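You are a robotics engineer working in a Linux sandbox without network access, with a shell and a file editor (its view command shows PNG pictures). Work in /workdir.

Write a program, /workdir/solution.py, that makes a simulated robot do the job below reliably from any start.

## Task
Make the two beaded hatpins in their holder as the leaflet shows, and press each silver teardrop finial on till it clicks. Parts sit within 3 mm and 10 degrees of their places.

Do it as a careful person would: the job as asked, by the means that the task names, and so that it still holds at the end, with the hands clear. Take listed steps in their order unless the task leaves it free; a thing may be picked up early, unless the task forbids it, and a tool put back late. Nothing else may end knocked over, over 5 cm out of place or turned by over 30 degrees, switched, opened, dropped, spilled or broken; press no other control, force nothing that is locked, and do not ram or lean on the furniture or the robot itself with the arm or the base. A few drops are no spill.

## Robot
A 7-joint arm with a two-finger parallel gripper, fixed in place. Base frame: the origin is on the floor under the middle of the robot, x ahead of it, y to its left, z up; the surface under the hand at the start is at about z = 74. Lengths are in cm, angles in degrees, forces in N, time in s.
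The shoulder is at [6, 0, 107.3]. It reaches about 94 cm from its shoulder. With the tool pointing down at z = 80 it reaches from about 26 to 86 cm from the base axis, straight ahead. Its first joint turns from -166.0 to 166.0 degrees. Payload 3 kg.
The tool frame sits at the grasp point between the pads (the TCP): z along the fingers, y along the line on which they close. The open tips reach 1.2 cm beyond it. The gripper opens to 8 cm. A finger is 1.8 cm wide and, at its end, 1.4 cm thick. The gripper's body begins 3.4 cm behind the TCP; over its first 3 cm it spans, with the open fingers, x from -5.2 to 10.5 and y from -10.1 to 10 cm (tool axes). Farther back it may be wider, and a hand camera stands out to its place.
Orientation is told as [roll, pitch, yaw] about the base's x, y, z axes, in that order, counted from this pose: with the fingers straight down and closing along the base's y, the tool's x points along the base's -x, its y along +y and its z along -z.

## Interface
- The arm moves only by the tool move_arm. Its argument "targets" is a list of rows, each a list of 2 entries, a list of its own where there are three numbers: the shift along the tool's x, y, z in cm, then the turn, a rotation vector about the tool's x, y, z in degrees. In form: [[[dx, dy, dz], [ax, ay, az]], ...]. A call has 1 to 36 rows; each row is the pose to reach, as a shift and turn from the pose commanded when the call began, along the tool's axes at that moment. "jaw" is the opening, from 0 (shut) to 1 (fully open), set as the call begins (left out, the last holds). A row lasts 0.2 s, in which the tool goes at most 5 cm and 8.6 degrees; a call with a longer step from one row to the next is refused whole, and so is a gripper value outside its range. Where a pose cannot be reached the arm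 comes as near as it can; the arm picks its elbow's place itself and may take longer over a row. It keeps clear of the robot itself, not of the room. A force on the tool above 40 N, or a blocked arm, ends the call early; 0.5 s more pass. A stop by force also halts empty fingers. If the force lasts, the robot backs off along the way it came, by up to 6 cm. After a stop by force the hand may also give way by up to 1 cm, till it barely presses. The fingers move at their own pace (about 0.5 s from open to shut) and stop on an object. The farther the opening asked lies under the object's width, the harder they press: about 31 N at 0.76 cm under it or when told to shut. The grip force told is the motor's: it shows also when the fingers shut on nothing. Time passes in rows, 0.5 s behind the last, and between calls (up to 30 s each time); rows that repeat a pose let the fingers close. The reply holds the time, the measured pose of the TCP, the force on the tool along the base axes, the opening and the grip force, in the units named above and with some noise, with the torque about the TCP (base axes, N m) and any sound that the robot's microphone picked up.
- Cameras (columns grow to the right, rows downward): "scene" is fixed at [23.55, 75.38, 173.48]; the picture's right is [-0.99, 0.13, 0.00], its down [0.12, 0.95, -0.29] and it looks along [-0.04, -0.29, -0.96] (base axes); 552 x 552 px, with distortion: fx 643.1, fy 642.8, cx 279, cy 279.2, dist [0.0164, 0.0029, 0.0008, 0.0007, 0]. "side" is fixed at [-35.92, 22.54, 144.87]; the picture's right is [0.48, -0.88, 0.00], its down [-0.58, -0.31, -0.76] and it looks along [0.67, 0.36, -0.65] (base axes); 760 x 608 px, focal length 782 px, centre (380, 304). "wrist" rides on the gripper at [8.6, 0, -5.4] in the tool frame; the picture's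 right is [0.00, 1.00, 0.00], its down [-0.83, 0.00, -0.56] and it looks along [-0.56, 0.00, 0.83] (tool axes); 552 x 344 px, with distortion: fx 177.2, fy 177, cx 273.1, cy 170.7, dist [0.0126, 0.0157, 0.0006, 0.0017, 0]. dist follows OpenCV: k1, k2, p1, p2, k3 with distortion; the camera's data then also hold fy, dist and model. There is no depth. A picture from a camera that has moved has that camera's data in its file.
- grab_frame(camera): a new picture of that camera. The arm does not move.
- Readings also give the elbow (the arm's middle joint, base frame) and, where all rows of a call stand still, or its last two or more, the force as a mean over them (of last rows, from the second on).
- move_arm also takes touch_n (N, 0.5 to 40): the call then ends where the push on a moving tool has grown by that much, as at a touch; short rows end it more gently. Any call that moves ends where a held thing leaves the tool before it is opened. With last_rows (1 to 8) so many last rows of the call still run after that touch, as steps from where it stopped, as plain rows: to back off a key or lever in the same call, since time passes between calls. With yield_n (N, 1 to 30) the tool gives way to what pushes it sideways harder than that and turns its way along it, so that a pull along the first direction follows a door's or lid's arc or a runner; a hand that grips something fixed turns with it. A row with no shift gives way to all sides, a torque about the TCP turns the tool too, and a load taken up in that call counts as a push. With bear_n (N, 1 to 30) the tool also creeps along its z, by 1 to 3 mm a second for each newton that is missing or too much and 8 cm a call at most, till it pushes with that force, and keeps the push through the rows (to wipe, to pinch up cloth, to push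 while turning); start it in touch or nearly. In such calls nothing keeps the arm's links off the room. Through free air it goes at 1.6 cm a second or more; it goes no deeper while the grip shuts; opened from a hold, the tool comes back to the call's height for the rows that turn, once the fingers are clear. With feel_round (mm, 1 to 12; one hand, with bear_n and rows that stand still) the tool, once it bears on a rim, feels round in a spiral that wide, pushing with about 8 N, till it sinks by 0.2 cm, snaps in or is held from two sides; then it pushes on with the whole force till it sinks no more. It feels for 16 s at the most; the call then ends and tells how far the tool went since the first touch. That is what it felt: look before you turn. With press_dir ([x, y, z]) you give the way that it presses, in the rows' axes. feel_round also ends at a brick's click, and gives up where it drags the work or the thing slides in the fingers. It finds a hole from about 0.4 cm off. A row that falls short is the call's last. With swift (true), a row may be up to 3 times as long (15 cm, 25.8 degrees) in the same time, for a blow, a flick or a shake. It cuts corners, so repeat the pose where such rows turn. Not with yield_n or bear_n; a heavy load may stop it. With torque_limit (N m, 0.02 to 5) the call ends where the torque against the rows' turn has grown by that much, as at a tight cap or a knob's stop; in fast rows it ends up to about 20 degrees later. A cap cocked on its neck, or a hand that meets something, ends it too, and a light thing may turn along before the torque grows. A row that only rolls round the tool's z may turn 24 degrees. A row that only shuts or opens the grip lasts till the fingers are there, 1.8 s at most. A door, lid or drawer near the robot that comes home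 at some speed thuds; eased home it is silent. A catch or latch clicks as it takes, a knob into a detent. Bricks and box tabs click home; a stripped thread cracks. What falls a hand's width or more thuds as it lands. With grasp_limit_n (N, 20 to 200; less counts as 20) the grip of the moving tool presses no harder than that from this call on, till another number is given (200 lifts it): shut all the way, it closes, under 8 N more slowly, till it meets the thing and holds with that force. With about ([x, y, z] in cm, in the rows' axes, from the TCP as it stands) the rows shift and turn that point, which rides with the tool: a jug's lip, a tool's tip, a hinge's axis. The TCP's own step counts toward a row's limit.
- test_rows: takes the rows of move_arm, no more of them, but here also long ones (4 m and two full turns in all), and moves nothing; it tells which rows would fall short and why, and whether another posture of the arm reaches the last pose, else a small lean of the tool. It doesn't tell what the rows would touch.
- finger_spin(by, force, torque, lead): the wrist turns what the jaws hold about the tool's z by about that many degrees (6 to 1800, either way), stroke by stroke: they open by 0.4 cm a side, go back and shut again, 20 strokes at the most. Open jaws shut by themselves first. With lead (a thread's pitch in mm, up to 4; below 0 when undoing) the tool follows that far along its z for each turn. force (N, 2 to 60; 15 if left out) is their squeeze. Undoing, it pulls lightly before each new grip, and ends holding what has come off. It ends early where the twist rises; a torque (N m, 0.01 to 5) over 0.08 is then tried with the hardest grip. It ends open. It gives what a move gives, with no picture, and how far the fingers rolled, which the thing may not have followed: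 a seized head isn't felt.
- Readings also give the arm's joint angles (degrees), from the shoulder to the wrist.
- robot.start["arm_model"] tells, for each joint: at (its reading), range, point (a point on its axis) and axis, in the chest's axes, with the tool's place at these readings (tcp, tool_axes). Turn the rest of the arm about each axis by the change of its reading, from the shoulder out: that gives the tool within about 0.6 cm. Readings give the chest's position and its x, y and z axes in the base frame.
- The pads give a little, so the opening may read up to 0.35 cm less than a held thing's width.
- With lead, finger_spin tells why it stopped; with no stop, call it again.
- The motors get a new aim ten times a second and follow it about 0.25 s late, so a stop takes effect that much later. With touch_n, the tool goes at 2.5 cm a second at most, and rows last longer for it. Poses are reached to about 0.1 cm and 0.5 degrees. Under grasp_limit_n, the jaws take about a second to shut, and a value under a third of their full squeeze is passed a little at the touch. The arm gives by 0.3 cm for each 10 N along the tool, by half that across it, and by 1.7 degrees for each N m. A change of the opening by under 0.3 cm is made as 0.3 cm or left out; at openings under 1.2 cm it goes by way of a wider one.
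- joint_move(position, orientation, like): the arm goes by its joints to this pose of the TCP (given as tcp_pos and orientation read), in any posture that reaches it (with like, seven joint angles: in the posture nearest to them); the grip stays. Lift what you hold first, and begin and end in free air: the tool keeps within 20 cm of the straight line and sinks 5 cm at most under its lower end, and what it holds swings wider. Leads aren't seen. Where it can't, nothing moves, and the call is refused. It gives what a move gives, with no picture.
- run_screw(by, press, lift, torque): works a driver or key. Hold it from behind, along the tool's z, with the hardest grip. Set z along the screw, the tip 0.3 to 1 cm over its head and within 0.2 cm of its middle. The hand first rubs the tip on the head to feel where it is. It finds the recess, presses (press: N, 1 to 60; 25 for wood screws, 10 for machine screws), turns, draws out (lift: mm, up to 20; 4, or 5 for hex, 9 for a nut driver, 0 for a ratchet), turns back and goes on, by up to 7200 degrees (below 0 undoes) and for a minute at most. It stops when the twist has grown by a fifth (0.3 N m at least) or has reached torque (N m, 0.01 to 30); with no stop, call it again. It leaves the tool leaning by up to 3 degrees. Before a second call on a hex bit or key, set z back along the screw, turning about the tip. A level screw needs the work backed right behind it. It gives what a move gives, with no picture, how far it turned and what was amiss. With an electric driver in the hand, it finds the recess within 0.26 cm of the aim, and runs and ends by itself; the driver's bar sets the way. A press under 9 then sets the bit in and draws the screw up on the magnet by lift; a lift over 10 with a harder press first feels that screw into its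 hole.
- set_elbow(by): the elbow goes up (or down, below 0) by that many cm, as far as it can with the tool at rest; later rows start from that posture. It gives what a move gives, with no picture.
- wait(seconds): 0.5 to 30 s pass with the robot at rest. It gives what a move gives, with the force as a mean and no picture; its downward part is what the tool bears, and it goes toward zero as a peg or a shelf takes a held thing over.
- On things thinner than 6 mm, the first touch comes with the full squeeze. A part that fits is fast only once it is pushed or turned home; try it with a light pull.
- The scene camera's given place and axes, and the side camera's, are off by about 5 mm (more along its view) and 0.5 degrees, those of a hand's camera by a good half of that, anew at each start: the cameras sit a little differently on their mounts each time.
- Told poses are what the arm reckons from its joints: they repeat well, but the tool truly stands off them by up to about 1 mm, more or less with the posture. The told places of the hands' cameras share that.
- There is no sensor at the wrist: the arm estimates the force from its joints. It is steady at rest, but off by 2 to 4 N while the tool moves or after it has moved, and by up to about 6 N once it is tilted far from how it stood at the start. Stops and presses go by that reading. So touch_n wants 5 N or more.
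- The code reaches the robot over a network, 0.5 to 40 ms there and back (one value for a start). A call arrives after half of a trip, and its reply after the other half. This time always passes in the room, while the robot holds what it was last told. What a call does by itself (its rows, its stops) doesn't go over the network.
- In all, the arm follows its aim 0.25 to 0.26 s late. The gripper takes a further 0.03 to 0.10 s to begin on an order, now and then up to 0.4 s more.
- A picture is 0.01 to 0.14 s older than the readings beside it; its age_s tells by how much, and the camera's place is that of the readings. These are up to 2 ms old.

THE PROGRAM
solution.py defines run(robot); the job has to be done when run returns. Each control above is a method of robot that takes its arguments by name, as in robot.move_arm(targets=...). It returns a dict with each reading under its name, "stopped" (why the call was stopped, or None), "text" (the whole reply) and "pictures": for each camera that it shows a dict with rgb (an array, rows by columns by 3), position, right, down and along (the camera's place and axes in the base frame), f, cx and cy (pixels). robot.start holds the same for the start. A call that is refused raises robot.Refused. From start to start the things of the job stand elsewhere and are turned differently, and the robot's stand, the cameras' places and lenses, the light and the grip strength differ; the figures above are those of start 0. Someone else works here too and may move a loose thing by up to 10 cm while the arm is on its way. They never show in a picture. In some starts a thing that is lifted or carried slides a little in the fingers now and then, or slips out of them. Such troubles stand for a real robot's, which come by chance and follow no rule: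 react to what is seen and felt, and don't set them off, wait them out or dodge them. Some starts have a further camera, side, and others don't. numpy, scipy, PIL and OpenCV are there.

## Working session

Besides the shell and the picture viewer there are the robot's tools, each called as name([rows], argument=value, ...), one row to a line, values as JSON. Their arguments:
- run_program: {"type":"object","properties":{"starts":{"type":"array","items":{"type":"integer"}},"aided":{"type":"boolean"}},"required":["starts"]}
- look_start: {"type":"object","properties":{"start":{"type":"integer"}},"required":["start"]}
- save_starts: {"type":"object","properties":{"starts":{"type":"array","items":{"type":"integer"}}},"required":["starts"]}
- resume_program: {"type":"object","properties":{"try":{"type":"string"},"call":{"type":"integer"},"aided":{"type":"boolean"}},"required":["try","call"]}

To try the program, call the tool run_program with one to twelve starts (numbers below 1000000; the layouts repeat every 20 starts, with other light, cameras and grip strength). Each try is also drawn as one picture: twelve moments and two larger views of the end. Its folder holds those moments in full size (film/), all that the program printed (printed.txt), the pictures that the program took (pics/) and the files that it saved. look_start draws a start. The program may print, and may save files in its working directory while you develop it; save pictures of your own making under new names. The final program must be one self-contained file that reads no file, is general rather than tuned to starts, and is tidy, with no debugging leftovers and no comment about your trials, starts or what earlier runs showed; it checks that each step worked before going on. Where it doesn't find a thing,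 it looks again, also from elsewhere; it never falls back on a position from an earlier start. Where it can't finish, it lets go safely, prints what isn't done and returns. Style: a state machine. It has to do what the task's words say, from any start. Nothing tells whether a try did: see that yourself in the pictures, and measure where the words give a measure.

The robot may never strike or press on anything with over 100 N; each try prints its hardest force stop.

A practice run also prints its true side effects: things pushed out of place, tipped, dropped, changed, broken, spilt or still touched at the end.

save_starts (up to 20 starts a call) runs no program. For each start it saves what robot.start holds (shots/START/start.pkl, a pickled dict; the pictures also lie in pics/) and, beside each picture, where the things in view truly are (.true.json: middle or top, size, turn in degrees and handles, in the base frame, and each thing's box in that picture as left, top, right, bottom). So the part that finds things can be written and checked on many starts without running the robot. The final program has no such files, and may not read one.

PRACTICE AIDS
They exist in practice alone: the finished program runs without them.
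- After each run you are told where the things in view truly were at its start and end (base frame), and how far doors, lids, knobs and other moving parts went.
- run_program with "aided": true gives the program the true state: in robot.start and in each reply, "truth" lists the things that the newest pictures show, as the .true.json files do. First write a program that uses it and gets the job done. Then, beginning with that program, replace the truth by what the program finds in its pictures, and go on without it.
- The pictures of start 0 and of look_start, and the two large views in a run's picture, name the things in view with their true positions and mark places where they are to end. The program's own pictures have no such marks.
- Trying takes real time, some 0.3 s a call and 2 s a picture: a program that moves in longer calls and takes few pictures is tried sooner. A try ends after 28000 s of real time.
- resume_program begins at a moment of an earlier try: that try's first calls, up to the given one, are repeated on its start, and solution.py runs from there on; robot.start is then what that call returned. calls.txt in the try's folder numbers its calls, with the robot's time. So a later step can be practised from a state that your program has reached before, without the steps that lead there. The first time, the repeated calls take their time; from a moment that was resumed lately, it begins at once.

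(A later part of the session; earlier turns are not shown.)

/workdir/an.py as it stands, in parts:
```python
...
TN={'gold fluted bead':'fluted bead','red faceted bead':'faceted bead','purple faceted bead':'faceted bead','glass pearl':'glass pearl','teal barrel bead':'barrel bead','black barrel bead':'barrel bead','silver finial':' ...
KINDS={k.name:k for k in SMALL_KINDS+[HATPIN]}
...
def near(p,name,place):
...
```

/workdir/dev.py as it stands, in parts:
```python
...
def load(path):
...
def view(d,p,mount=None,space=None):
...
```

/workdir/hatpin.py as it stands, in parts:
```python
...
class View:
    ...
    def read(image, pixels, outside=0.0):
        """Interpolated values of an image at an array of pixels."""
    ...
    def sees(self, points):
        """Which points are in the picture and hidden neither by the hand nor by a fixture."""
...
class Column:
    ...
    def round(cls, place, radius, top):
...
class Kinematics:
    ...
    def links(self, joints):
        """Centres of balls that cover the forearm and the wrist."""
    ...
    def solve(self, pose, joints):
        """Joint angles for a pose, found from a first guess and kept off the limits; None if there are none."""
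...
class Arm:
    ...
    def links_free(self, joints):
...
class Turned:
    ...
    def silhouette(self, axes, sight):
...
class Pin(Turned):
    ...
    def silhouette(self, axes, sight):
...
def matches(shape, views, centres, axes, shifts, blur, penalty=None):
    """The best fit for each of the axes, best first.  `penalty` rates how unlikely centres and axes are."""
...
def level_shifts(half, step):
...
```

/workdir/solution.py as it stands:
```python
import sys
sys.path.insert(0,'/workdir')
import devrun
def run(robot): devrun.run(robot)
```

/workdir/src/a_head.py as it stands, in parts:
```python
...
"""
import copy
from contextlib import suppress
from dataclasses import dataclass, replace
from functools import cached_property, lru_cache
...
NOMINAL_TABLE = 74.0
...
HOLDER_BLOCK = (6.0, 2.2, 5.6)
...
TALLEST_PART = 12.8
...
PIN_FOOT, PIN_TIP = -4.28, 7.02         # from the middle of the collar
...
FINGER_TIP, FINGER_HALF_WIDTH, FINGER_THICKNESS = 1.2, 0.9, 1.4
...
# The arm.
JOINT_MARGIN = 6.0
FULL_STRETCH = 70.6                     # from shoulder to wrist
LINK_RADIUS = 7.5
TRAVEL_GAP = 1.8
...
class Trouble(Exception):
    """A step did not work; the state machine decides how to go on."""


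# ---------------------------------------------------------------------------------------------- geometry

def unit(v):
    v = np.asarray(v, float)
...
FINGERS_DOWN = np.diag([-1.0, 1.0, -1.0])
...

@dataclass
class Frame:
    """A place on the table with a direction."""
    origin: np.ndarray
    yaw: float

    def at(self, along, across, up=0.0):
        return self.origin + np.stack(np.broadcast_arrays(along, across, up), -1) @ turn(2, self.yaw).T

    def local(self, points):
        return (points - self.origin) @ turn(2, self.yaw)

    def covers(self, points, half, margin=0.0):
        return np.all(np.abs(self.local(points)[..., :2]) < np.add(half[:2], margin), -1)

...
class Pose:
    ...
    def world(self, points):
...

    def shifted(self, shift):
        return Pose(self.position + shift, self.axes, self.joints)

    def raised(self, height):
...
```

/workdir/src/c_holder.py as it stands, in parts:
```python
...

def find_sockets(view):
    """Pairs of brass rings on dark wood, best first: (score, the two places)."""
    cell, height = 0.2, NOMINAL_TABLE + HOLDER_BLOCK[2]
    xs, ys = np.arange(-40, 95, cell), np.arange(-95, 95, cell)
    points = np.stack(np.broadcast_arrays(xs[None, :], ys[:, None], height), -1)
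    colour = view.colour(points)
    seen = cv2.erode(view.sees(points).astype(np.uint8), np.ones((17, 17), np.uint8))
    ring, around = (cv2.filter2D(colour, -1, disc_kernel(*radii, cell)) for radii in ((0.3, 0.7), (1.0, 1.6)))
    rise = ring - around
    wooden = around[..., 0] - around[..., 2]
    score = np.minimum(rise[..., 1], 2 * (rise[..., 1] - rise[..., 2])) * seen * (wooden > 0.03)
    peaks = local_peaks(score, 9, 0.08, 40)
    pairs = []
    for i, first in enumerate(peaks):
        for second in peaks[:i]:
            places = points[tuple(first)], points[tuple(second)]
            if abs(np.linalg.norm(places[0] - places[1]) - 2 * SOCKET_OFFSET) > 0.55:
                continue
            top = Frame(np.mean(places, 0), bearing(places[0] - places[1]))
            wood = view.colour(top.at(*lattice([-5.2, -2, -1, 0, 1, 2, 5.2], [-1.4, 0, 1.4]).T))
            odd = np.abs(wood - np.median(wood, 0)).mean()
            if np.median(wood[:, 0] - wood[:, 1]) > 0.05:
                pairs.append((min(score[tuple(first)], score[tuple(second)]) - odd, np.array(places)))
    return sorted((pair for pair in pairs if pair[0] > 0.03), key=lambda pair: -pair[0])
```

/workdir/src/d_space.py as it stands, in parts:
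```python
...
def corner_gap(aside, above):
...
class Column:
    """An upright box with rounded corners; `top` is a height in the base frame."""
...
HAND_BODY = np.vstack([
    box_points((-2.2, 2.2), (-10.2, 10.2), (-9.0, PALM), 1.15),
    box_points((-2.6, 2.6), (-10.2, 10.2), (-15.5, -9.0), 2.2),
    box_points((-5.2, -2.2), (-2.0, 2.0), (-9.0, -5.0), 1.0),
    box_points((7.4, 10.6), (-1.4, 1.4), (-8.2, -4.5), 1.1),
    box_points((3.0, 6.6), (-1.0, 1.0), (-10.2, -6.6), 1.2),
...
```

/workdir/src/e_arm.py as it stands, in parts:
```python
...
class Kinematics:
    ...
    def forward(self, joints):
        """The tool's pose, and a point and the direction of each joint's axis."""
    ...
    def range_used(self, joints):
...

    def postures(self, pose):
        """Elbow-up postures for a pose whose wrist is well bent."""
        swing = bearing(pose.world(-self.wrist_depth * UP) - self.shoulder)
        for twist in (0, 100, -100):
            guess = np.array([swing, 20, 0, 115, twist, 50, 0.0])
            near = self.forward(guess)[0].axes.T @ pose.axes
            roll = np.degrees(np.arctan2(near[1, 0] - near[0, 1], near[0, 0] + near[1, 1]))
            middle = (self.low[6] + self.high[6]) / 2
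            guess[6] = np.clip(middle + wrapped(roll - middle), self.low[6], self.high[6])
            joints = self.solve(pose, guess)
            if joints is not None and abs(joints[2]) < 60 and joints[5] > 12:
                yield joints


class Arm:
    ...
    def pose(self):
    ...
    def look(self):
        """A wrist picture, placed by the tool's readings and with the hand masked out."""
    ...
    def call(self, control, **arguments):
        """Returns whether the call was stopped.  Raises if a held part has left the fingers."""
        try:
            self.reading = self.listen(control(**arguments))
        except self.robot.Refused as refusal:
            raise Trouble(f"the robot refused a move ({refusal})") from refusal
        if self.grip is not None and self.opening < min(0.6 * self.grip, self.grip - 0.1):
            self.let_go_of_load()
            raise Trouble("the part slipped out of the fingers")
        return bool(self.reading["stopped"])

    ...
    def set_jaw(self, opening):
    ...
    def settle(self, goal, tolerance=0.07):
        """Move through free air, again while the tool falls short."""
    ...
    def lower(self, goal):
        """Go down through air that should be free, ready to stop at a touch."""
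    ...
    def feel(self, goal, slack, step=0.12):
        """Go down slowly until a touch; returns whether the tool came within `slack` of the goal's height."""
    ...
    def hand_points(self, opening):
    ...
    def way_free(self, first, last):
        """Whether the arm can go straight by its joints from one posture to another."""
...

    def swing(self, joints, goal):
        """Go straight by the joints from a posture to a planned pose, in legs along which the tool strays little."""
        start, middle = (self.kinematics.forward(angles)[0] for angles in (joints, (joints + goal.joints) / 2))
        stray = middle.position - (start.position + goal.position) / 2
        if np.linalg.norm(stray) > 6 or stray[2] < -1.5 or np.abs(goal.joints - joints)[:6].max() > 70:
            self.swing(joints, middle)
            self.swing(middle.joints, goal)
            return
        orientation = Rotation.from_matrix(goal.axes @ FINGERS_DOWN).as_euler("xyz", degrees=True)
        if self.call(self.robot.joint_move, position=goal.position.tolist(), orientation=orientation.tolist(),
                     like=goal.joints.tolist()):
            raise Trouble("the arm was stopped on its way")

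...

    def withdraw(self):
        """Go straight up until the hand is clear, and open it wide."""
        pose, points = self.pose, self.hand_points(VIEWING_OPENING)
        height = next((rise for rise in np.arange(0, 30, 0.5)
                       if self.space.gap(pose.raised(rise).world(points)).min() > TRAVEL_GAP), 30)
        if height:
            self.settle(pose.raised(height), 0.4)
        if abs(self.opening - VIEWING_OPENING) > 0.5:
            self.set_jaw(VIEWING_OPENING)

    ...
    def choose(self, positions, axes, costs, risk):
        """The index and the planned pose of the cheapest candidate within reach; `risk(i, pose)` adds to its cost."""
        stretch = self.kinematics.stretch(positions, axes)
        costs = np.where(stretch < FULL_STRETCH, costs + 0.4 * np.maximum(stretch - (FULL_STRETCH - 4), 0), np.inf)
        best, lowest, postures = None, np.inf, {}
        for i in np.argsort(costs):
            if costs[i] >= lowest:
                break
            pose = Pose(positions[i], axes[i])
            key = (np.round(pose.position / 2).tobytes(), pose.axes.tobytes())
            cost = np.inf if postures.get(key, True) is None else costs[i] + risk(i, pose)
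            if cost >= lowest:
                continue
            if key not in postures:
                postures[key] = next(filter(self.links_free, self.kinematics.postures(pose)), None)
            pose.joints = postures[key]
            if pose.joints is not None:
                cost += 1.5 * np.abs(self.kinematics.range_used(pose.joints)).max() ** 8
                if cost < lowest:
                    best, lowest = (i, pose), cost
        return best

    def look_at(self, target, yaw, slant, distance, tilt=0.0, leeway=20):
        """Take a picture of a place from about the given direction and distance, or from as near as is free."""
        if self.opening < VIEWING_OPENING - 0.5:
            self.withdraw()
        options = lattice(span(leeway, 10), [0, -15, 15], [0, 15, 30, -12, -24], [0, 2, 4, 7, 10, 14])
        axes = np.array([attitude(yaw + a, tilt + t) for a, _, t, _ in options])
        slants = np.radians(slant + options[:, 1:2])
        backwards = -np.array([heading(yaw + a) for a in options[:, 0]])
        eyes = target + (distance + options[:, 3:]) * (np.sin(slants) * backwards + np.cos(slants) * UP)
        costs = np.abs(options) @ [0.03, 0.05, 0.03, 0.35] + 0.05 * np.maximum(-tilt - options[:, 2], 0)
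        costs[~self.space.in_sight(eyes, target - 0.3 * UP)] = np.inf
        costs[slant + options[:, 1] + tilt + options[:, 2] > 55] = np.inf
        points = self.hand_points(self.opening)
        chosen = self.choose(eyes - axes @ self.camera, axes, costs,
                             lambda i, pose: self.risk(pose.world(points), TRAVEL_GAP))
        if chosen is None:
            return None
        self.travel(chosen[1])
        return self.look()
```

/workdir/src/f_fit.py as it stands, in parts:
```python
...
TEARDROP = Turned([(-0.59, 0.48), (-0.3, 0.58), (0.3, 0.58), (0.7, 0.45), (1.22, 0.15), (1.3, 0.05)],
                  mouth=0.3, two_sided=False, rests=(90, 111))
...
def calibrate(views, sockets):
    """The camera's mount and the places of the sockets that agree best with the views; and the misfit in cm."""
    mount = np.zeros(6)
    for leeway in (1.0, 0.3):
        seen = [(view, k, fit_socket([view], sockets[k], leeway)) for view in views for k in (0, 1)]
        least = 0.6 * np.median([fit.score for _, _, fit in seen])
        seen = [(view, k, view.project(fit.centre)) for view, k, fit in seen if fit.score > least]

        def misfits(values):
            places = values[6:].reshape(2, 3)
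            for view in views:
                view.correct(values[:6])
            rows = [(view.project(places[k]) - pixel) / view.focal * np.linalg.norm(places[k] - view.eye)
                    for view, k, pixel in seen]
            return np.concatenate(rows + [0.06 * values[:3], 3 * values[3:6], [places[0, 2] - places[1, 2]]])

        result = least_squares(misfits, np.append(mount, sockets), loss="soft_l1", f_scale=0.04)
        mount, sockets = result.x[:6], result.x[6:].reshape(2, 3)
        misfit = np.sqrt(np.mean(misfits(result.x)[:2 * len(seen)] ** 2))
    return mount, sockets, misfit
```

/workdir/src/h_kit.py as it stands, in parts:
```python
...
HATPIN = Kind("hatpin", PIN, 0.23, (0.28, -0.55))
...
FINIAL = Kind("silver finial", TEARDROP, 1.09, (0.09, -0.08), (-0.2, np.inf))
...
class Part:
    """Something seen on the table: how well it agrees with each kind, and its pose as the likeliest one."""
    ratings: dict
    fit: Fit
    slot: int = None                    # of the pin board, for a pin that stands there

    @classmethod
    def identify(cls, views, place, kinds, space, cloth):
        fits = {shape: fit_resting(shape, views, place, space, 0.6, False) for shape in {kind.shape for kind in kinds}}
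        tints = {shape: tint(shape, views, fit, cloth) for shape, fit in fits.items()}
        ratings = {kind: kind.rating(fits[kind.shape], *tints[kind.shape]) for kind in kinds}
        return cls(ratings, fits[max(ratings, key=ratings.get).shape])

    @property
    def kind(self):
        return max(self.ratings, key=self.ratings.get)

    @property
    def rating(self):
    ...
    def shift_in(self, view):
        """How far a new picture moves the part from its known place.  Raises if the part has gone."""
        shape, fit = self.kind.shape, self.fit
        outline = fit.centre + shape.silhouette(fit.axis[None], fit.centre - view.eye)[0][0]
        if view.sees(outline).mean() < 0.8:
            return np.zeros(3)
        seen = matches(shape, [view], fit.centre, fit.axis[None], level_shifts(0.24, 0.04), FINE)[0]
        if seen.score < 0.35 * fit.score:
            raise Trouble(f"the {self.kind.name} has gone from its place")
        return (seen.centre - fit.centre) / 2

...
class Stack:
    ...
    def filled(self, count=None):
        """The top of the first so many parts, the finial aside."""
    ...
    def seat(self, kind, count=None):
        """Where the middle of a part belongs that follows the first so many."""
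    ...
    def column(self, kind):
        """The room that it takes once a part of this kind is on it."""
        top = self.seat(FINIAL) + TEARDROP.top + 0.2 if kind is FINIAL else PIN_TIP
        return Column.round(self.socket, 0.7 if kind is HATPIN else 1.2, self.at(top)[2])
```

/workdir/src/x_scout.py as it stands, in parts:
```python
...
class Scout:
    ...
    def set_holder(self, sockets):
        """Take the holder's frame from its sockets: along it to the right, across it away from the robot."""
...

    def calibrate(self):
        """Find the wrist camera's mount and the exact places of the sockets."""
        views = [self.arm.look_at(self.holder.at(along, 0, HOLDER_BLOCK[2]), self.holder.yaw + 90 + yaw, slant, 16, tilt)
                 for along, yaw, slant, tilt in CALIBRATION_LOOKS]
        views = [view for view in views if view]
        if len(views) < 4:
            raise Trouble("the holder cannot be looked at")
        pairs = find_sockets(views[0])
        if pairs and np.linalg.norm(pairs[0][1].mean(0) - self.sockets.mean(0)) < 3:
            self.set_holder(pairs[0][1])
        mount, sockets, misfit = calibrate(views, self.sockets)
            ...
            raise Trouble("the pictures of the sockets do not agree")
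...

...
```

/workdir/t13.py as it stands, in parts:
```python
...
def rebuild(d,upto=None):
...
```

View /workdir/runs/013_start7/pics/000_scene.png

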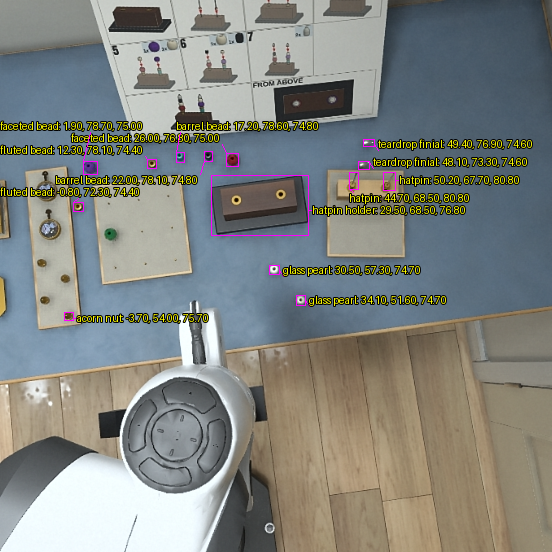

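View /workdir/runs/013_start7/pics/000_side.png

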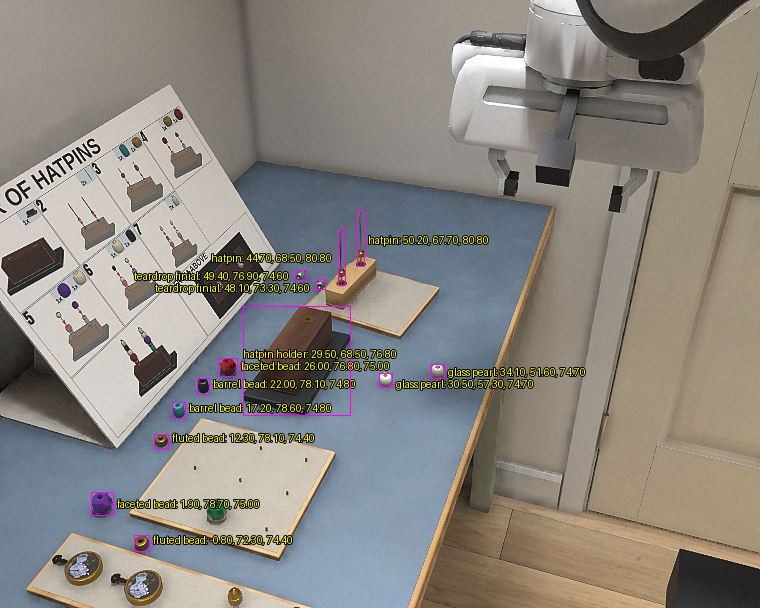

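```bash
cd /workdir; ls runs/012_start7/film; ls -la src
```

```text
00_0s.png
01_25s.png
02_55s.png
03_84s.png
04_114s.png
05_146s.png
06_186s.png
07_234s.png
08_298s.png
09_375s.png
10_478s.png
11_610s.png
total 116
drwxr-xr-x 2 agent agent  4096 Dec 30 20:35 .
drwxr-xr-x 9 agent agent  4096 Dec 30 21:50 ..
-rw-r--r-- 1 agent agent  5185 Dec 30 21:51 a_head.py
-rw-r--r-- 1 agent agent  3898 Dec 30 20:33 b_view.py
-rw-r--r-- 1 agent agent  2054 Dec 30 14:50 c_holder.py
-rw-r--r-- 1 agent agent  6516 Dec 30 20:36 d_space.py
-rw-r--r-- 1 agent agent 14898 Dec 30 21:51 e_arm.py
-rw-r--r-- 1 agent agent 13172 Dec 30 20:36 f_fit.py
-rw-r--r-- 1 agent agent  6600 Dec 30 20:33 g_chart.py
-rw-r--r-- 1 agent agent  5677 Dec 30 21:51 h_kit.py
-rw-r--r-- 1 agent agent 10284 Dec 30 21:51 i_plan.py
-rw-r--r-- 1 agent agent 10540 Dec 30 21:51 x_scout.py
-rw-r--r-- 1 agent agent 11935 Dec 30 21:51 y_job.py
```

```bash
cd /workdir; python3 an.py 012_start8 | awk '$2!="clear" && $2!="recover" && $2!="verify"' | cut -c1-230 | tail -32; echo; python3 an.py 012_start5 | awk '$2!="clear" && $2!="verify"' | cut -c1-230 | tail -34
```

```text
24 put_in gold f n159 p0  the part slipped out of the fingers
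26 survey gold f n161 p6  
28 choose_part gold f n173 p3 sc 0.53 ld 0.21 lean 0/180 err [ 0.02 -0.03  0.05] y180 t5 p5 g[-0.55  0.88]  
29 pick_up gold f n180 p1 open 1.3 held [-0.53  0.    0.99] 
30 aim gold f n190 p2 meas [ 0.01  0.04 -0.07] a1.8,1.8 sc 0.52 true [-0.07 -0.03 -0.02] tl 180 pin 0.25 [0.07 0.05] 
31 put_in gold f n195 p0 85.83:1 85.83:1 
34 choose_part teal b n208 p3 sc 0.48 ld 0.38 lean 0/0 err [-0.01  0.02  0.  ] y90 t5 p5 g[0.   0.58]  
35 pick_up teal b n216 p1 open 1.22 held [-0.03 -0.    0.67] 
36 aim teal b n223 p2 meas [-0.    0.06  0.02] a0.0,0.0 sc 0.41 true [ 0.1  -0.03 -0.05] tl 0 pin 0.23 [ 0.03 -0.05] 
37 put_in teal b n228 p0 85.73:1 85.73:1 
40 choose_part red fa n242 p3 sc 0.41 ld 0.22 lean 0/0 err [ 0.03 -0.    0.  ] y-110 t25 p25 g[0.   0.63]  
41 pick_up red fa n250 p1 open 2.09 held [-0.09  0.    0.67] 
42 aim red fa n257 p2 meas [-0.02  0.04  0.05] a1.8,-1.8 sc 0.30 true [-0.01  0.03 -0.01] tl 0 pin 0.34 [-0.02  0.22] 
43 put_in red fa n263 p0 85.91:1 85.91:2 
46 choose_part gold f n277 p3  the fingers cannot get at the gold fluted bead
48 survey gold f n287 p6  
50 choose_part gold f n300 p3  the gold fluted bead is not where it seemed to be
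52 survey gold f n307 p6  
54 choose_part gold f n321 p4  the robot refused a move (it found no way there; nothing moved)
56 survey gold f n331 p6  
58 choose_part gold f n345 p3  the fingers cannot get at the gold fluted bead
60 survey gold f n356 p6  
62 choose_part gold f n370 p3  the fingers cannot get at the gold fluted bead
64 survey gold f n381 p6  
66 choose_part gold f n395 p3  the fingers cannot get at the gold fluted bead
68 survey gold f n405 p6  
70 choose_part gold f n418 p3  the gold fluted bead is not where it seemed to be
72 survey gold f n425 p6  
74 choose_part gold f n439 p4  the robot refused a move (it found no way there; nothing moved)
76 survey gold f n449 p6  
78 choose_part gold f n463 p3  the fingers cannot get at the gold fluted bead
79 give_up gold f n474 p0  

63 aim purple n377 p2 meas [ 0.    0.   -0.04] a0.0,-2.6 sc 0.39 true [0.03 0.06 0.01] tl 0 pin 0.24 [-0.17 -0.11] 
64 put_in purple n382 p0 86.04:1 86.04:1 
67 choose_part black  n393 p3 sc 0.42 ld 0.22 lean 0/0 err [-0.02 -0.01  0.  ] y50 t5 p5 g[0.   0.58]  
68 pick_up black  n403 p1 open 1.22 held [ 0.01 -0.    0.61] 
69 aim black  n411 p2 meas [ 0.    0.   -0.02] a0.0,0.0 sc 0.48 true [-0.01  0.03  0.01] tl 0 pin 0.24 [0.16 0.19] 
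70 put_in black  n416 p0 86.63:1 86.63:1 
73 choose_part glass  n428 p3 sc 0.73 ld 0.32 lean 0/0 err [-0.   -0.03  0.  ] y60 t5 p5 g[0.   0.68]  
74 pick_up glass  n434 p1 open 1.44 held [ 0.05 -0.    0.65] 
75 aim glass  n440 p2 meas [0. 0. 0.] a0.0,0.0 sc 0.48 true [0.   0.04 0.01] tl 0 pin 0.14 [0.01 0.15] 
76 put_in glass  n446 p0 86.73:-1 86.73:-0 
79 choose_part silver n459 p3 sc 0.43 ld 0.14 lean 90/94 err [ 0.02 -0.01 -0.02] y72 t10 p-80 g[0.28 0.92]  
80 pick_up silver n467 p1 open 1.1 held [0.27 0.   0.89] 
81 aim silver n477 p0  no free way for the arm
82 recover silver n477 p0  
83 put_down silver n477 p0 78.62:0 75.58:0! 75.58:0 77.56:-0 
85 choose_part silver n484 p3 sc 0.38 ld 0.08 lean 90/94 err [ 0.06 -0.03 -0.02] y49 t5 p-85 g[0.28 0.82]  
86 pick_up silver n490 p1 open 1.1 held [0.31 0.   0.86] 
87 aim silver n496 p2 meas [ 0.    0.   -0.04] a-3.3,1.8 sc 0.10 true [-0.18  0.03  0.19] tl 5 pin 0.20 [-0.1  0. ] 
88 put_in silver n502 p0 87.62:5 87.64:-0 
90 recover silver n509 p0  
91 survey silver n509 p0  no free way for the arm
92 recover silver n509 p0  
93 survey silver n510 p0  no free way for the arm
94 recover silver n510 p0  
95 survey silver n510 p0  no free way for the arm
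96 recover silver n510 p0  
97 survey silver n510 p0  no free way for the arm
98 recover silver n510 p0  
99 survey silver n510 p0  no free way for the arm
100 recover silver n510 p0  
101 survey silver n510 p0  no free way for the arm
102 recover silver n510 p0  
103 survey silver n510 p0  no free way for the arm
104 give_up silver n510 p0  
```

```bash
cd /workdir; python3 an.py 012_start8 | cut -c1-230 | sed -n 1,26p | awk '$2!="clear"'; python3 - <<'E'
from an import *
def dump(run,idx):
    d=dev.load(glob.glob('runs/'+run)[0]); E=d['extra']['ev']
    for i in idx:
        e=E[i]; print('--',run,i,e['state'],e.get('trouble'))
        for l in d['log']:
            if e['n0']<l['n']<=e['n1']: print(l['n'],l['name'],{k:np.round(v,1) for k,v in l['kw'].items() if k not in('targets','like','position')},*[l['r'].get(k) for k in ('tcp_pos','orientation','ft_force','opening','heard')],str(l['r'].get('stopped'))[:60])
        for p in d['pics']:
            if p['tag']==i: print('   ',[(t['name'][:6],t['centre'],t['tilt']) for t in p['truth'] if t['name'][:6] in('fluted','teardr')])
dump('012_start8',[22,23,24]); dump('012_start5',[81,87,88,89])
E
cat runs/012_start5/printed.txt | head -5
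```

```text
0 find_holder  n0 p1  
1 calibrate  n2 p8  
2 survey hatpin n18 p6  
4 pick_up hatpin n36 p1 open 1.26 held [ 0.  -0.   0.7] 
5 put_down hatpin n44 p0 78.25:-0 75.33:2! 75.33:1 77.34:1 
8 choose_part hatpin n58 p3 sc 0.28 ld inf lean 2/2 err [-0.07 -0.01  0.05] y60 t-15 p-15 g[1.16 4.65]  
9 pick_up hatpin n68 p0 open 0.23 held [1.19 0.   4.65] 
10 aim hatpin n75 p2 meas [-0.04  0.02 -0.15] a0.0,0.7 sc 0.62 true [-0.07  0.01  0.03] tl 2 pin 0.00 [0. 0.] 
11 put_in hatpin n80 p0 84.66:4 84.47:-1 
12 verify hatpin n87 p2  
15 choose_part hatpin n103 p3 sc 0.26 ld inf lean 2/2 err [-0.1   0.08  0.05] y60 t-15 p-14 g[1.07 4.67]  
16 pick_up hatpin n109 p0 open 0.25 held [1.04 0.   4.68] 
17 aim hatpin n118 p2 meas [0.02 0.02 0.07] a0.0,0.5 sc 0.56 true [0.03 0.04 0.04] tl 0 pin 0.00 [0. 0.] 
18 put_in hatpin n123 p0 84.69:1! 84.69:1 
19 verify hatpin n130 p2  
21 choose_part gold f n140 p3 sc 0.44 ld 0.29 lean 0/0 err [ 0.01 -0.03  0.05] y20 t5 p5 g[0.   0.93]  
22 pick_up gold f n148 p1 open 1.33 held [ 0.   -0.    1.03] 
23 aim gold f n154 p2 meas [ 0.    0.04 -0.05] a0.0,0.0 sc 0.54 true [-0.08  0.04  0.  ] tl 0 pin 0.19 [0.09 0.06] 
24 put_in gold f n159 p0  the part slipped out of the fingers
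25 recover gold f n160 p0  
-- 012_start8 22 pick_up None
149 move_arm {'jaw': np.float64(0.3)} [-0.06, 56.43, 81.08] [0.0, -0.1, 155.6] [0.6, 0.9, 0.8] 2.5 None None
150 joint_move {'orientation': array([ 0.,  5., 20.])} [0.55, 56.26, 78.92] [0.1, 5.1, 19.9] [0.0, -0.4, 0.1] 2.5 None None
152 move_arm {'touch_n': np.float64(9.0)} [0.5, 56.2, 77.23] [0.1, 5.1, 19.9] [0.2, -0.1, 1.1] 2.5 None None
153 move_arm {'touch_n': np.float64(6.0)} [0.46, 56.31, 76.04] [-0.1, 4.7, 20.3] [-1.4, -0.2, 4.6] 2.5 None None
154 move_arm {'jaw': np.float64(0.0)} [0.47, 56.34, 76.05] [0.0, 4.7, 20.3] [-1.1, -1.0, 4.8] 1.33 None None
    [('fluted', [0.5, 56.3, 75.2], 0), ('fluted', [-5.1, 66.0, 74.4], 180), ('teardr', [16.0, 74.0, 74.6], 90), ('teardr', [22.6, 44.4, 74.6], 90)]
-- 012_start8 23 aim None
155 move_arm {} [0.5, 56.36, 89.4] [-0.1, 4.7, 20.3] [-0.6, -0.4, 0.8] 1.33 None None
156 joint_move {'orientation': array([ 0. ,  5. , 90.1])} [24.8, 63.49, 90.51] [-0.1, 4.9, 89.7] [-0.8, -0.2, 0.9] 1.33 None None
158 move_arm {} [16.76, 63.38, 90.61] [0.1, 5.1, 90.6] [0.8, -0.2, 0.6] 1.33 None None
    [('fluted', [24.8, 63.5, 89.7], 0), ('fluted', [-5.1, 66.0, 74.4], 180), ('teardr', [16.0, 74.0, 74.6], 90), ('teardr', [22.6, 44.4, 74.6], 90)]
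    [('fluted', [16.8, 63.4, 89.8], 0), ('fluted', [-5.1, 66.0, 74.4], 180), ('teardr', [16.0, 74.0, 74.6], 90), ('teardr', [22.6, 44.4, 74.6], 90)]
-- 012_start8 24 put_in the part slipped out of the fingers
160 move_arm {} [20.85, 63.61, 90.61] [0.2, 5.1, 90.2] [-0.3, 0.1, 0.6] 0.0 thud stopped in row 3: the held thing left the tool; the commande
-- 012_start5 81 aim no free way for the arm
-- 012_start5 87 aim None
497 move_arm {} [39.2, 20.09, 80.13] [-0.4, 5.0, 48.7] [0.2, 0.4, 0.8] 1.1 None None
498 joint_move {'orientation': array([  41.1,    4.4, -155.8])} [36.76, 20.1, 80.9] [41.1, 4.6, -155.8] [0.0, 1.1, -0.8] 1.1 None None
499 joint_move {'orientation': array([ -0. , -84.9,  -4.9])} [44.49, 33.48, 91.87] [-1.4, -85.1, -3.5] [0.1, 0.3, 0.7] 1.1 None None
501 move_arm {} [45.16, 41.38, 91.89] [2.0, -84.7, -7.0] [0.5, -2.1, -1.2] 1.1 None None
    [('fluted', [45.6, 37.3, 80.9], 180), ('fluted', [50.6, 32.1, 82.5], 0), ('teardr', [45.5, 33.3, 91.8], 4), ('teardr', [53.8, 20.3, 75.4], 112)]
    [('fluted', [45.6, 37.3, 80.9], 180), ('fluted', [50.6, 32.1, 82.5], 0), ('teardr', [46.2, 41.2, 91.8], 5), ('teardr', [53.8, 20.3, 75.4], 112)]
-- 012_start5 88 put_in None
503 move_arm {} [44.48, 37.36, 91.91] [1.9, -84.7, -6.9] [0.9, -1.9, 0.6] 1.1 None None
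504 move_arm {} [44.48, 37.34, 89.2] [-1.4, -85.1, -3.1] [1.8, -2.1, 0.0] 1.1 None None
505 move_arm {} [44.48, 37.35, 89.2] [-1.5, -85.1, -3.6] [2.0, -2.0, -0.2] 1.1 None None
506 move_arm {'touch_n': np.float64(6.0)} [44.57, 37.49, 87.62] [3.2, -85.0, -8.2] [2.1, -1.1, 5.2] 1.1 None None
507 move_arm {'jaw': np.float64(0.2)} [44.57, 37.49, 87.64] [3.4, -85.0, -8.5] [2.0, -0.8, -0.4] 1.99 None None
-- 012_start5 89 verify no free way for the arm
508 move_arm {} [44.54, 37.45, 88.0] [-0.8, -84.7, -4.2] [1.3, -0.3, -0.5] 1.99 None None
509 move_arm {'jaw': np.float64(0.9)} [44.54, 37.45, 88.0] [-0.8, -84.7, -4.2] [1.6, -0.3, -1.0] 6.96 None None
Trouble: the part slipped out of the fingers.
Trouble: the part slipped out of the fingers.
Trouble: no free way for the arm.
Trouble: no free way for the arm.
Trouble: no free way for the arm.
```

```bash
cd /workdir; python3 - <<'E'
from t13 import *
d=dev.load(glob.glob('runs/012_start5')[0]); E=d['extra']['ev']
j=rebuild(d,89); arm=j.arm; K=arm.kinematics
print(K.low,K.high)
for n in (476,477,497,498,499,501,506,509):
    l=[l for l in d['log'] if l['n']==n]
    if l: print(n,l[0]['r']['joint angles'],l[0]['kw'].get('like') and np.round(l[0]['kw']['like']))
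arm.reading=[l for l in d['log'] if l['n']==509][0]['r']
s=arm.pose
for h in range(0,30,3):
    q=K.solve(s.raised(h),s.joints); print(h,q if q is None else (q.round(),arm.links_free(q), arm.space.gap(K.links(q),far=20).round(1)))
E
```

```text
[-158.  -93. -158.   12. -158.  -27. -203.] [158.  93. 158. 168. 158. 173. 113.]
476 [13.2, 36.5, -1.4, 117.2, -14.4, 32.2, -48.1] None
477 [13.2, 36.5, -1.4, 117.2, -14.4, 32.2, -48.1] None
497 [48.5, 11.8, -15.3, 154.4, 4.3, 19.0, -19.5] None
498 [53.8, 13.7, -7.5, 149.3, -55.9, 47.2, -106.2] [  57.   14.  -11.  149.  -55.   47. -107.]
499 [69.7, 16.3, -9.2, 144.2, -110.7, 75.1, -197.6] [  72.   16.  -11.  144. -110.   74. -197.]
501 [70.5, 23.5, -6.4, 131.4, -105.4, 74.4, -203.4] None
506 [69.7, 26.8, -6.5, 135.4, -107.9, 76.2, -195.9] None
509 [69.7, 25.9, -6.5, 135.8, -107.8, 75.8, -196.7] None
0 (array([  73.,   26.,  -10.,  136., -107.,   74., -196.]), np.True_, array([20. , 20. , 20. , 20. , 20. , 20. , 15.4]))
3 (array([  73.,   21.,  -10.,  138., -107.,   74., -199.]), np.True_, array([20. , 20. , 20. , 20. , 20. , 20. , 18.1]))
6 (array([  72.,   16.,   -9.,  139., -107.,   74., -203.]), np.True_, array([20., 20., 20., 20., 20., 20., 20.]))
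9 None
12 None
15 None
18 None
21 None
24 None
27 None
```

```bash
cd /workdir; cat dev.py; python3 - <<'E'
from t13 import *
d=dev.load(glob.glob('runs/012_start8')[0]); E=d['extra']['ev']
j=rebuild(d); K=j.arm.kinematics
for i in (54,):
    e=E[i]
    for l in d['log']:
        if e['n0']<l['n']<=e['n1']: print(l['n'],l['name'],l['r'].get('tcp_pos'),l['r'].get('orientation'),l['r'].get('joint angles'),l['kw'].get('like') and np.round(l['kw']['like']))
E
sed -n 318,334p runs/012_start8/calls.txt
```

```text
"""Development wrapper: records every reply."""
import sys,pickle,inspect,traceback,time,numpy as np,cv2
class Rec:
    def __init__(s,robot):
        s._r=robot; s.start=robot.start; s.Refused=robot.Refused; s.log=[]; s.pics=[]; s.last=robot.start; s.truth=robot.start.get('truth'); s.tag=None; s.n=0
    def __getattr__(s,name):
        f=getattr(s._r,name)
        def g(**kw):
            st=[x.function for x in inspect.stack(0)[1:12] if x.filename.endswith(('hatpin.py','solution.py'))]
            r=f(**kw); s.n+=1
            if name=='grab_frame':
                (cam,p),=r['pictures'].items(); q=dict(p); q['rgb']=cv2.imencode('.png',p['rgb'])[1]
                s.truth=r.get('truth'); s.pics.append(dict(n=s.n,cam=cam,pic=q,stack=st,tag=s.tag,truth=s.truth,state={k:s.last[k] for k in ('tcp_pos','orientation','joint angles','opening','clock')}))
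            elif 'tcp_pos' in r:
                s.last=r; s.log.append(dict(n=s.n,name=name,stack=st,kw={k:(v if k!='targets' else (len(v),np.round(v[-1],2).tolist())) for k,v in kw.items()},r={k:v for k,v in r.items() if k not in('pictures','text','truth')}))
            return r
        return g
    def save(s):
        pickle.dump(dict(start=s.start,log=s.log,pics=s.pics,extra=s.__dict__.get('extra')),open('rec.pkl','wb'))
def load(path):
    import glob
    if isinstance(path,int): path=glob.glob(f'/workdir/runs/{path:03d}_*')[0]
    d=pickle.load(open(path+'/rec.pkl','rb')); d['path']=path
    return d
def view(d,p,mount=None,space=None):
    import hatpin as H
    class R: start=d['start']; Refused=Exception
    a=H.Arm(R,space); a.reading=p['state']; a.mount=d['extra']['mount'] if mount is None else mount
    q=dict(p['pic']); q['rgb']=cv2.imdecode(q['rgb'],1)
    R.grab_frame=lambda camera:{'pictures':{'wrist':q}}
    return a.look()
322 joint_move [14.97, 67.96, 89.4] [-1.6, 3.2, 113.3] [77.5, 36.4, 6.6, 92.3, -8.6, 53.7, -25.2] [ 79.  36.   5.  92.  -7.  53. -26.]
323 joint_move [-21.93, 55.41, 87.08] [-0.1, -0.1, 116.6] [108.4, 27.8, 8.7, 111.7, -6.4, 40.8, 4.3] [108.  28.   9. 112.  -6.  41.   4.]
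324 move_arm [-22.04, 55.33, 82.53] [-0.1, 0.0, 117.1] [108.6, 33.0, 8.4, 111.3, -8.0, 36.2, 5.0] None
326 joint_move [-19.4, 51.37, 80.53] [0.2, -0.2, 56.9] [111.2, 29.4, 4.8, 121.8, -5.1, 28.7, 62.9] [111.  29.   5. 122.  -5.  29.  63.]
328 joint_move [-20.37, 50.97, 80.51] [0.0, 0.1, 176.9] [105.9, 30.0, 10.9, 121.2, -11.2, 29.8, -51.8] [108.  30.   9. 121.  -9.  29. -53.]
330 joint_move [-20.79, 49.56, 81.17] [0.0, 0.1, -128.0] [105.0, 28.1, 12.6, 123.7, -12.3, 29.3, -105.1] [ 109.   28.    9.  124.   -9.   29. -107.]
318 505.1 s joint_move
319 505.1 s grab_frame
320 506.4 s joint_move
321 506.4 s grab_frame
322 514.1 s joint_move
323 516.5 s joint_move
324 520.0 s move_arm
325 520.0 s grab_frame
326 522.2 s joint_move
327 522.2 s grab_frame
328 525.7 s joint_move
329 525.7 s grab_frame
330 528.4 s joint_move
331 528.5 s grab_frame
332 530.6 s move_arm
333 533.8 s joint_move
334 535.1 s move_arm
```

```bash
cd /workdir; cat t5.py | head -40; python3 - <<'E'
from t13 import *
# score ratio of the hover picture for all pick-ups
R={}
for path in sorted(glob.glob('runs/01[12]_*')):
    d=dev.load(path); j=rebuild(d)
    for i,e in enumerate(d['extra']['ev']):
        P=[p for p in d['pics'] if p['tag']==i]
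        if e['state']!='pick_up' or not P: continue
        f=Fit(**e['part']['fit']); nm=[n for n,r,c in d['extra']['ev'][i-1]['parts'] if np.linalg.norm(c-f.centre)<.01]
        k=KINDS[nm[0]]; v=dev.view(d,P[0],space=j.space); sh=k.shape
        o=f.centre+sh.silhouette(f.axis[None],f.centre-v.eye)[0][0]
        s=matches(sh,[v],f.centre,f.axis[None],level_shifts(.24,.04),FINE)[0]
        t=near(P[0],TN[k.name],f.centre); gone=t is None or np.linalg.norm(np.array(t['centre'])-f.centre)>1.5
        R.setdefault(k.name,[]).append((round(s.score,2),round(f.score,2),round(v.sees(o).mean(),1),'GONE' if gone else '',path[-7:],i))
for k in R: print(k,[tuple(float(x) if not isinstance(x,(str,int)) else x for x in r) for r in sorted(R[k])[:5]])
E
```

```text
from t4 import *
import vlib
def groups(d):
    G={}
    for p in d['pics']:
        if p['tag']: G.setdefault((p['tag'][0],tuple(p['tag'][1])),[]).append(p)
    return G
def offset(d):
    j=mkjob(d); T=alltruth(d['pics']); return [np.array(x['centre'])-j.holder.origin for x in T if 'holder' in x['name']][0]*[1,1,0]
def chip(v,c,half=1.5,n=96):
    s=unit(c-v.eye); e1=unit(np.cross(s,UP)); e2=np.cross(s,e1); g=np.linspace(-half,half,n); X,Y=np.meshgrid(g,g)
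    uv=v.project(c+X[...,None]*e1+Y[...,None]*e2).astype(np.float32)
    im=cv2.remap(v.picture['rgb'],uv,None,cv2.INTER_CUBIC)
    return (255*(im[...,::-1]/255.)**0.7).astype(np.uint8).copy(),(lambda P:((((lambda q:np.stack([q@e1,q@e2],-1)/(q@s)[...,None])(P-v.eye))*np.linalg.norm(c-v.eye)+half)*(n-1)/(2*half)))
if __name__=='__main__':
    ims=[]
    for st in (1,4,5,10,11,19):
        d=dev.load(f'runs/010_start{st}'); off=offset(d)
        for (n,c),ps in sorted(groups(d).items()):
            if n!='hatpin': ims+=[chip(dev.view(d,p),np.array(c)-off,n=88)[0] for p in (ps+ps)[:2]]
    mont(ims,20,'v/b.png')
gold fluted bead [(0.34, 0.44, 1.0, '', '_start8', 22), (0.46, 0.47, 1.0, '', 'start13', 14), (0.49, 0.6, 1.0, '', '_start2', 38), (0.5, 0.47, 1.0, '', '_start1', 20), (0.51, 0.52, 1.0, '', '_start5', 50)]
teal barrel bead [(0.38, 0.43, 1.0, '', '_start1', 26), (0.4, 0.48, 1.0, '', '_start7', 25), (0.42, 0.48, 1.0, '', '_start8', 35), (0.44, 0.42, 1.0, '', 'start13', 19), (0.47, 0.41, 1.0, '', '_start8', 4)]
red faceted bead [(0.26, 0.44, 1.0, '', 'start13', 24), (0.31, 0.37, 1.0, '', '_start1', 32), (0.37, 0.43, 1.0, '', '_start2', 32), (0.4, 0.41, 1.0, '', '_start8', 41), (0.43, 0.42, 1.0, '', '_start6', 59)]
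glass pearl [(-0.16, 0.69, 1.0, 'GONE', '_start2', 62), (0.56, 0.73, 1.0, '', '_start3', 4), (0.61, 0.66, 1.0, '', '_start2', 44), (0.65, 0.65, 1.0, '', 'start13', 34), (0.65, 0.69, 1.0, '', '_start1', 4)]
purple faceted bead [(0.34, 0.42, 1.0, '', '_start1', 50), (0.39, 0.39, 1.0, '', '_start6', 106), (0.44, 0.41, 1.0, '', '_start2', 50), (0.44, 0.42, 1.0, '', '_start6', 111), (0.47, 0.36, 1.0, '', 'start13', 39)]
black barrel bead [(0.34, 0.41, 1.0, '', '_start2', 56), (0.38, 0.42, 1.0, '', '_start5', 68), (0.39, 0.44, 1.0, '', '_start6', 117), (0.39, 0.45, 1.0, '', '_start0', 44), (0.4, 0.34, 1.0, '', 'start13', 44)]
silver finial [(0.1, 0.39, 1.0, '', '_start1', 76), (0.1, 0.42, 1.0, '', '_start1', 89), (0.35, 0.46, 1.0, '', '_start1', 72), (0.42, 0.46, 1.0, '', '_start1', 105), (0.45, 0.45, 1.0, '', 'start13', 60)]
```

```bash
cd /workdir; cp -r src src_v3; python3 - <<'E'
import re
def sub(f,a,b,n=1):
    s=open('src/'+f).read(); assert s.count(a)>=1,(f,a); open('src/'+f,'w').write(s.replace(a,b) if n==0 else s.replace(a,b,n))
# ---- head
sub('a_head.py','''JOINT_MARGIN = 6.0
FULL_STRETCH = 70.6                     # from shoulder to wrist
''','''JOINT_MARGIN = 2.5
MOST_RANGE = 0.93                       # share of a joint's range that a planned pose may use
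EASY_STRETCH, FULL_STRETCH = 66.6, 71.3     # from shoulder to wrist
ARM_LIFT = np.array([0, -10, 0, 4, 0, 0, 0.0])      # of the joints, raises the hand in any posture
''')
sub('a_head.py','''    """A step did not work; the state machine decides how to go on."""
''','''    """A step did not work; the state machine decides how to go on."""


class NoWay(Trouble):
    """The arm cannot get to a pose."""
''')
sub('a_head.py','import copy\n','import copy\nimport warnings\n')
# ---- space
sub('d_space.py','''@dataclass
class Leaflet:''','''@dataclass
class Spire(Column):
    """A round column that narrows to `tip_radius` above its `shoulder`."""
    shoulder: float = 0.0
    tip_radius: float = 0.0

    def gap(self, points):
        aside = self.aside(points)
        return np.minimum(corner_gap(aside, points[..., 2] - self.shoulder),
                          corner_gap(aside + self.radius - self.tip_radius, points[..., 2] - self.top))


@dataclass
class Leaflet:''')
sub('h_kit.py','''        top = self.seat(FINIAL) + TEARDROP.top + 0.2 if kind is FINIAL else PIN_TIP
        return Column.round(self.socket, 0.7 if kind is HATPIN else 1.2, self.at(top)[2])''','''        top, tip_radius = (self.seat(FINIAL) + TEARDROP.top + 0.2, 0.9) if kind is FINIAL else (PIN_TIP, 0.45)
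        shoulder = self.filled() + kind.shape.two_sided * 2 * kind.shape.top
        return Spire(Frame(self.socket, 0.0), (0.0, 0.0), self.at(top)[2], 0.7 if kind is HATPIN else 1.2,
                     self.at(shoulder)[2], tip_radius)''')
sub('h_kit.py','''        if seen.score < 0.35 * fit.score:
            raise Trouble(f"the {self.kind.name} has gone from its place")
        return (seen.centre - fit.centre) / 2''','''        if seen.score < 0.05:
            raise Trouble(f"the {self.kind.name} has gone from its place")
        return (seen.centre - fit.centre) / 2 * (seen.score > fit.score / 2)''')
sub('d_space.py','''    @classmethod
    def round(cls, place, radius, top):
        return cls(Frame(place, 0.0), (0.0, 0.0), top, radius)

''','')
# ---- arm
sub('e_arm.py','raise Trouble(f"the robot refused','raise NoWay(f"the robot refused')
s=open('src/e_arm.py').read()
a=s.index('    def swing(self'); b=s.index('    def withdraw(self')
s=s[:a]+'''    def swing(self, joints, goal, splits=2):
        """Go straight by the joints from a posture to a planned pose, in legs along which the tool strays little."""
        start, middle = (self.kinematics.forward(angles)[0] for angles in (joints, (joints + goal.joints) / 2))
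        stray = middle.position - (start.position + goal.position) / 2
        if np.linalg.norm(stray) < 6 and stray[2] > -1.5 and np.all(np.abs(goal.joints - joints) < [70] * 6 + [150]):
            try:
                if self.call(self.robot.joint_move, position=goal.position.tolist(), orientation=goal.orientation(),
                             like=goal.joints.tolist()):
                    raise Trouble("the arm was stopped on its way")
                return
            except NoWay:
                if not splits:
                    raise
                splits -= 1
        self.swing(joints, middle, splits)
        self.swing(middle.joints, goal, splits)

    def rungs(self, pose):
        """Free poses straight over a pose, from the lowest up, as far as the arm can follow."""
        points, joints, rungs = self.hand_points(self.opening), pose.joints, []
        for rise in np.arange(0, max(self.space.table + 42 - pose.position[2], 1), 1.5):
            rung = pose.raised(rise)
            if self.space.gap(rung.world(points)).min() >= TRAVEL_GAP:
                joints = rung.joints = self.kinematics.solve(rung, joints) if rise else joints
                if joints is None:
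                    break
                rungs.append(rung)
        return rungs

    def route(self, start, goal):
        """The lowest free way from over one pose to over another, as poses between which the joints go straight."""
        ladders = self.rungs(start), self.rungs(goal)
        if all(ladders):
            heights = np.arange(min(start.position[2], goal.position[2]), self.space.table + 43, 1.5)
            levels = {tuple(min(np.searchsorted([rung.position[2] for rung in ladder], height - 0.1), len(ladder) - 1)
                            for ladder in ladders) for height in heights}
            routes = [[ladder[level] for ladder, level in zip(ladders, pair)] for pair in sorted(levels)]
            first, last = routes[-1]
            for count in (1, 2, 3, 4):
                lifted = (self.kinematics.forward(pose.joints + count * ARM_LIFT)[0] for pose in (first, last))
                routes.append([first, *lifted, last])
            for route in routes:
                if all(self.way_free(here.joints, there.joints) for here, there in zip(route, route[1:])):
                    return route
        raise NoWay("there is no free way for the arm")

    def travel(self, goal, opening=None):
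        """Straight up, across at the lowest free height, and straight down to a planned pose."""
        if opening is not None:
            self.set_jaw(opening)
        route = self.route(self.pose, goal)
        self.settle(route[0], 0.4)
        for here, there in zip(route, route[1:]):
            self.swing(here.joints, there)
        if route[-1].position[2] > goal.position[2] + 0.1:
            self.lower(goal)

'''+s[b:]
s=s.replace('''        costs = np.where(stretch < FULL_STRETCH, costs + 0.4 * np.maximum(stretch - (FULL_STRETCH - 4), 0), np.inf)
''','''        strain = 0.4 * np.maximum(stretch - EASY_STRETCH, 0) + 6 * np.maximum(stretch - (FULL_STRETCH - 0.7), 0)
        costs = np.where(stretch < FULL_STRETCH, costs + strain, np.inf)
''')
s=s.replace('''    def postures(self, pose):
        """Elbow-up postures for a pose whose wrist is well bent."""''','''    def postures(self, pose, headroom=0.0):
        """Elbow-up postures for a pose, with the wrist well bent, from which the tool can rise by `headroom`."""''')
s=s.replace('''            if joints is not None and abs(joints[2]) < 60 and joints[5] > 12:
                yield joints''','''            if joints is not None and abs(joints[2]) < 60 and joints[5] > 12:
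                raised = self.solve(pose.raised(headroom), joints) if headroom > 0 else joints
                if raised is not None and np.abs(self.range_used(np.array([joints, raised]))).max() < MOST_RANGE:
                    yield joints''')
s=s.replace('''                postures[key] = next(filter(self.links_free, self.kinematics.postures(pose)), None)''','''                headroom = self.space.table + TALLEST_PART + TRAVEL_GAP + 1.5 - pose.world(HAND_BODY)[:, 2].min()
                postures[key] = next(filter(self.links_free, self.kinematics.postures(pose, headroom)), None)''')
s=s.replace('''        if chosen is None:
            return None
        self.travel(chosen[1])
        return self.look()''','''        with suppress(NoWay):
            if chosen:
                self.travel(chosen[1])
                return self.look()
        return None''')
open('src/e_arm.py','w').write(s)
sub('a_head.py','''    def shifted(self, shift):''','''    def orientation(self):
        """Roll, pitch and yaw; with the fingers level, any of the triples that mean the same."""
        with warnings.catch_warnings():
            warnings.simplefilter("ignore")
            return Rotation.from_matrix(self.axes @ FINGERS_DOWN).as_euler("xyz", degrees=True).tolist()

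    def shifted(self, shift):''')
# ---- calibration by touch
s=open('src/f_fit.py').read()
s=s.replace('''    """The camera's mount and the places of the sockets that agree best with the views; and the misfit in cm."""
    mount = np.zeros(6)''','''    """The camera's mount and the places of the sockets that agree best with the views; and the misfit in cm.

    The height of the sockets is known.
    """
    mount, heights = np.zeros(6), sockets[:, 2]''')
s=s.replace("            places = values[6:].reshape(2, 3)","            places = np.column_stack([values[6:].reshape(2, 2), heights])")
s=s.replace("[0.06 * values[:3], 3 * values[3:6], [places[0, 2] - places[1, 2]]])","[0.06 * values[:3], 3 * values[3:6]])")
s=s.replace("np.append(mount, sockets), loss","np.append(mount, sockets[:, :2]), loss")
s=s.replace("mount, sockets = result.x[:6], result.x[6:].reshape(2, 3)","mount, sockets = result.x[:6], np.column_stack([result.x[6:].reshape(2, 2), heights])")
open('src/f_fit.py','w').write(s)
sub('c_holder.py','''def find_sockets(view):
    """Pairs of brass rings on dark wood, best first: (score, the two places)."""
    cell, height = 0.2, NOMINAL_TABLE + HOLDER_BLOCK[2]''','''def find_sockets(view, table=NOMINAL_TABLE):
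    """Pairs of brass rings on dark wood, best first: (score, the two places)."""
    cell, height = 0.2, table + HOLDER_BLOCK[2]''')
sub('x_scout.py','pairs = find_sockets(views[0])','pairs = find_sockets(views[0], self.space.table)')
sub('x_scout.py','''    def calibrate(self):''','''    def touch_holder(self):
        """Feel the height of the holder's top, between the sockets, with the shut fingertips."""
        arm = self.arm
        over = arm.downright(self.holder.at(0, 0, HOLDER_BLOCK[2] + FINGER_TIP + 2), self.holder.yaw + 90)
        if over is None:
            raise Trouble("the holder is out of reach")
        self.space.floor = self.space.table + HOLDER_BLOCK[2]
        arm.travel(arm.pose.raised(0), 0.0)
        touched = not arm.feel(over.raised(-4), slack=0.2)
        top = arm.pose.position[2] - FINGER_TIP
        arm.withdraw()
        if not touched:
            raise Trouble("the holder's top is not where it seemed to be")
        self.set_holder(np.column_stack([self.sockets[:, :2], [top, top]]))

    def calibrate(self):''')
E
grep -n "floor" src/*.py | cut -c1-170
```

```text
src/d_space.py:94:        self.floor = NOMINAL_TABLE + TALLEST_PART
src/d_space.py:100:        gap = np.full(len(flat), float(far)) if "floor" in ignore else np.minimum(flat[:, 2] - self.floor, far)
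src/g_chart.py:115:        score[self.space.gap(points, ["floor", "pegs"]) < 0.4] = 0
src/i_plan.py:166:        room = self.space.gap(spots, ["floor"], 8.0)
src/i_plan.py:179:            return self.arm.risk(pose.world(points), 1.0, ["floor"]) + self.arm.risk(pose.world(HAND_BODY), BODY_GAP)
src/x_scout.py:65:        self.space.floor = self.space.table + HOLDER_BLOCK[2]
src/x_scout.py:92:        self.space.floor = self.space.table + TALLEST_PART
src/x_scout.py:132:        self.space.floor = self.space.table
```

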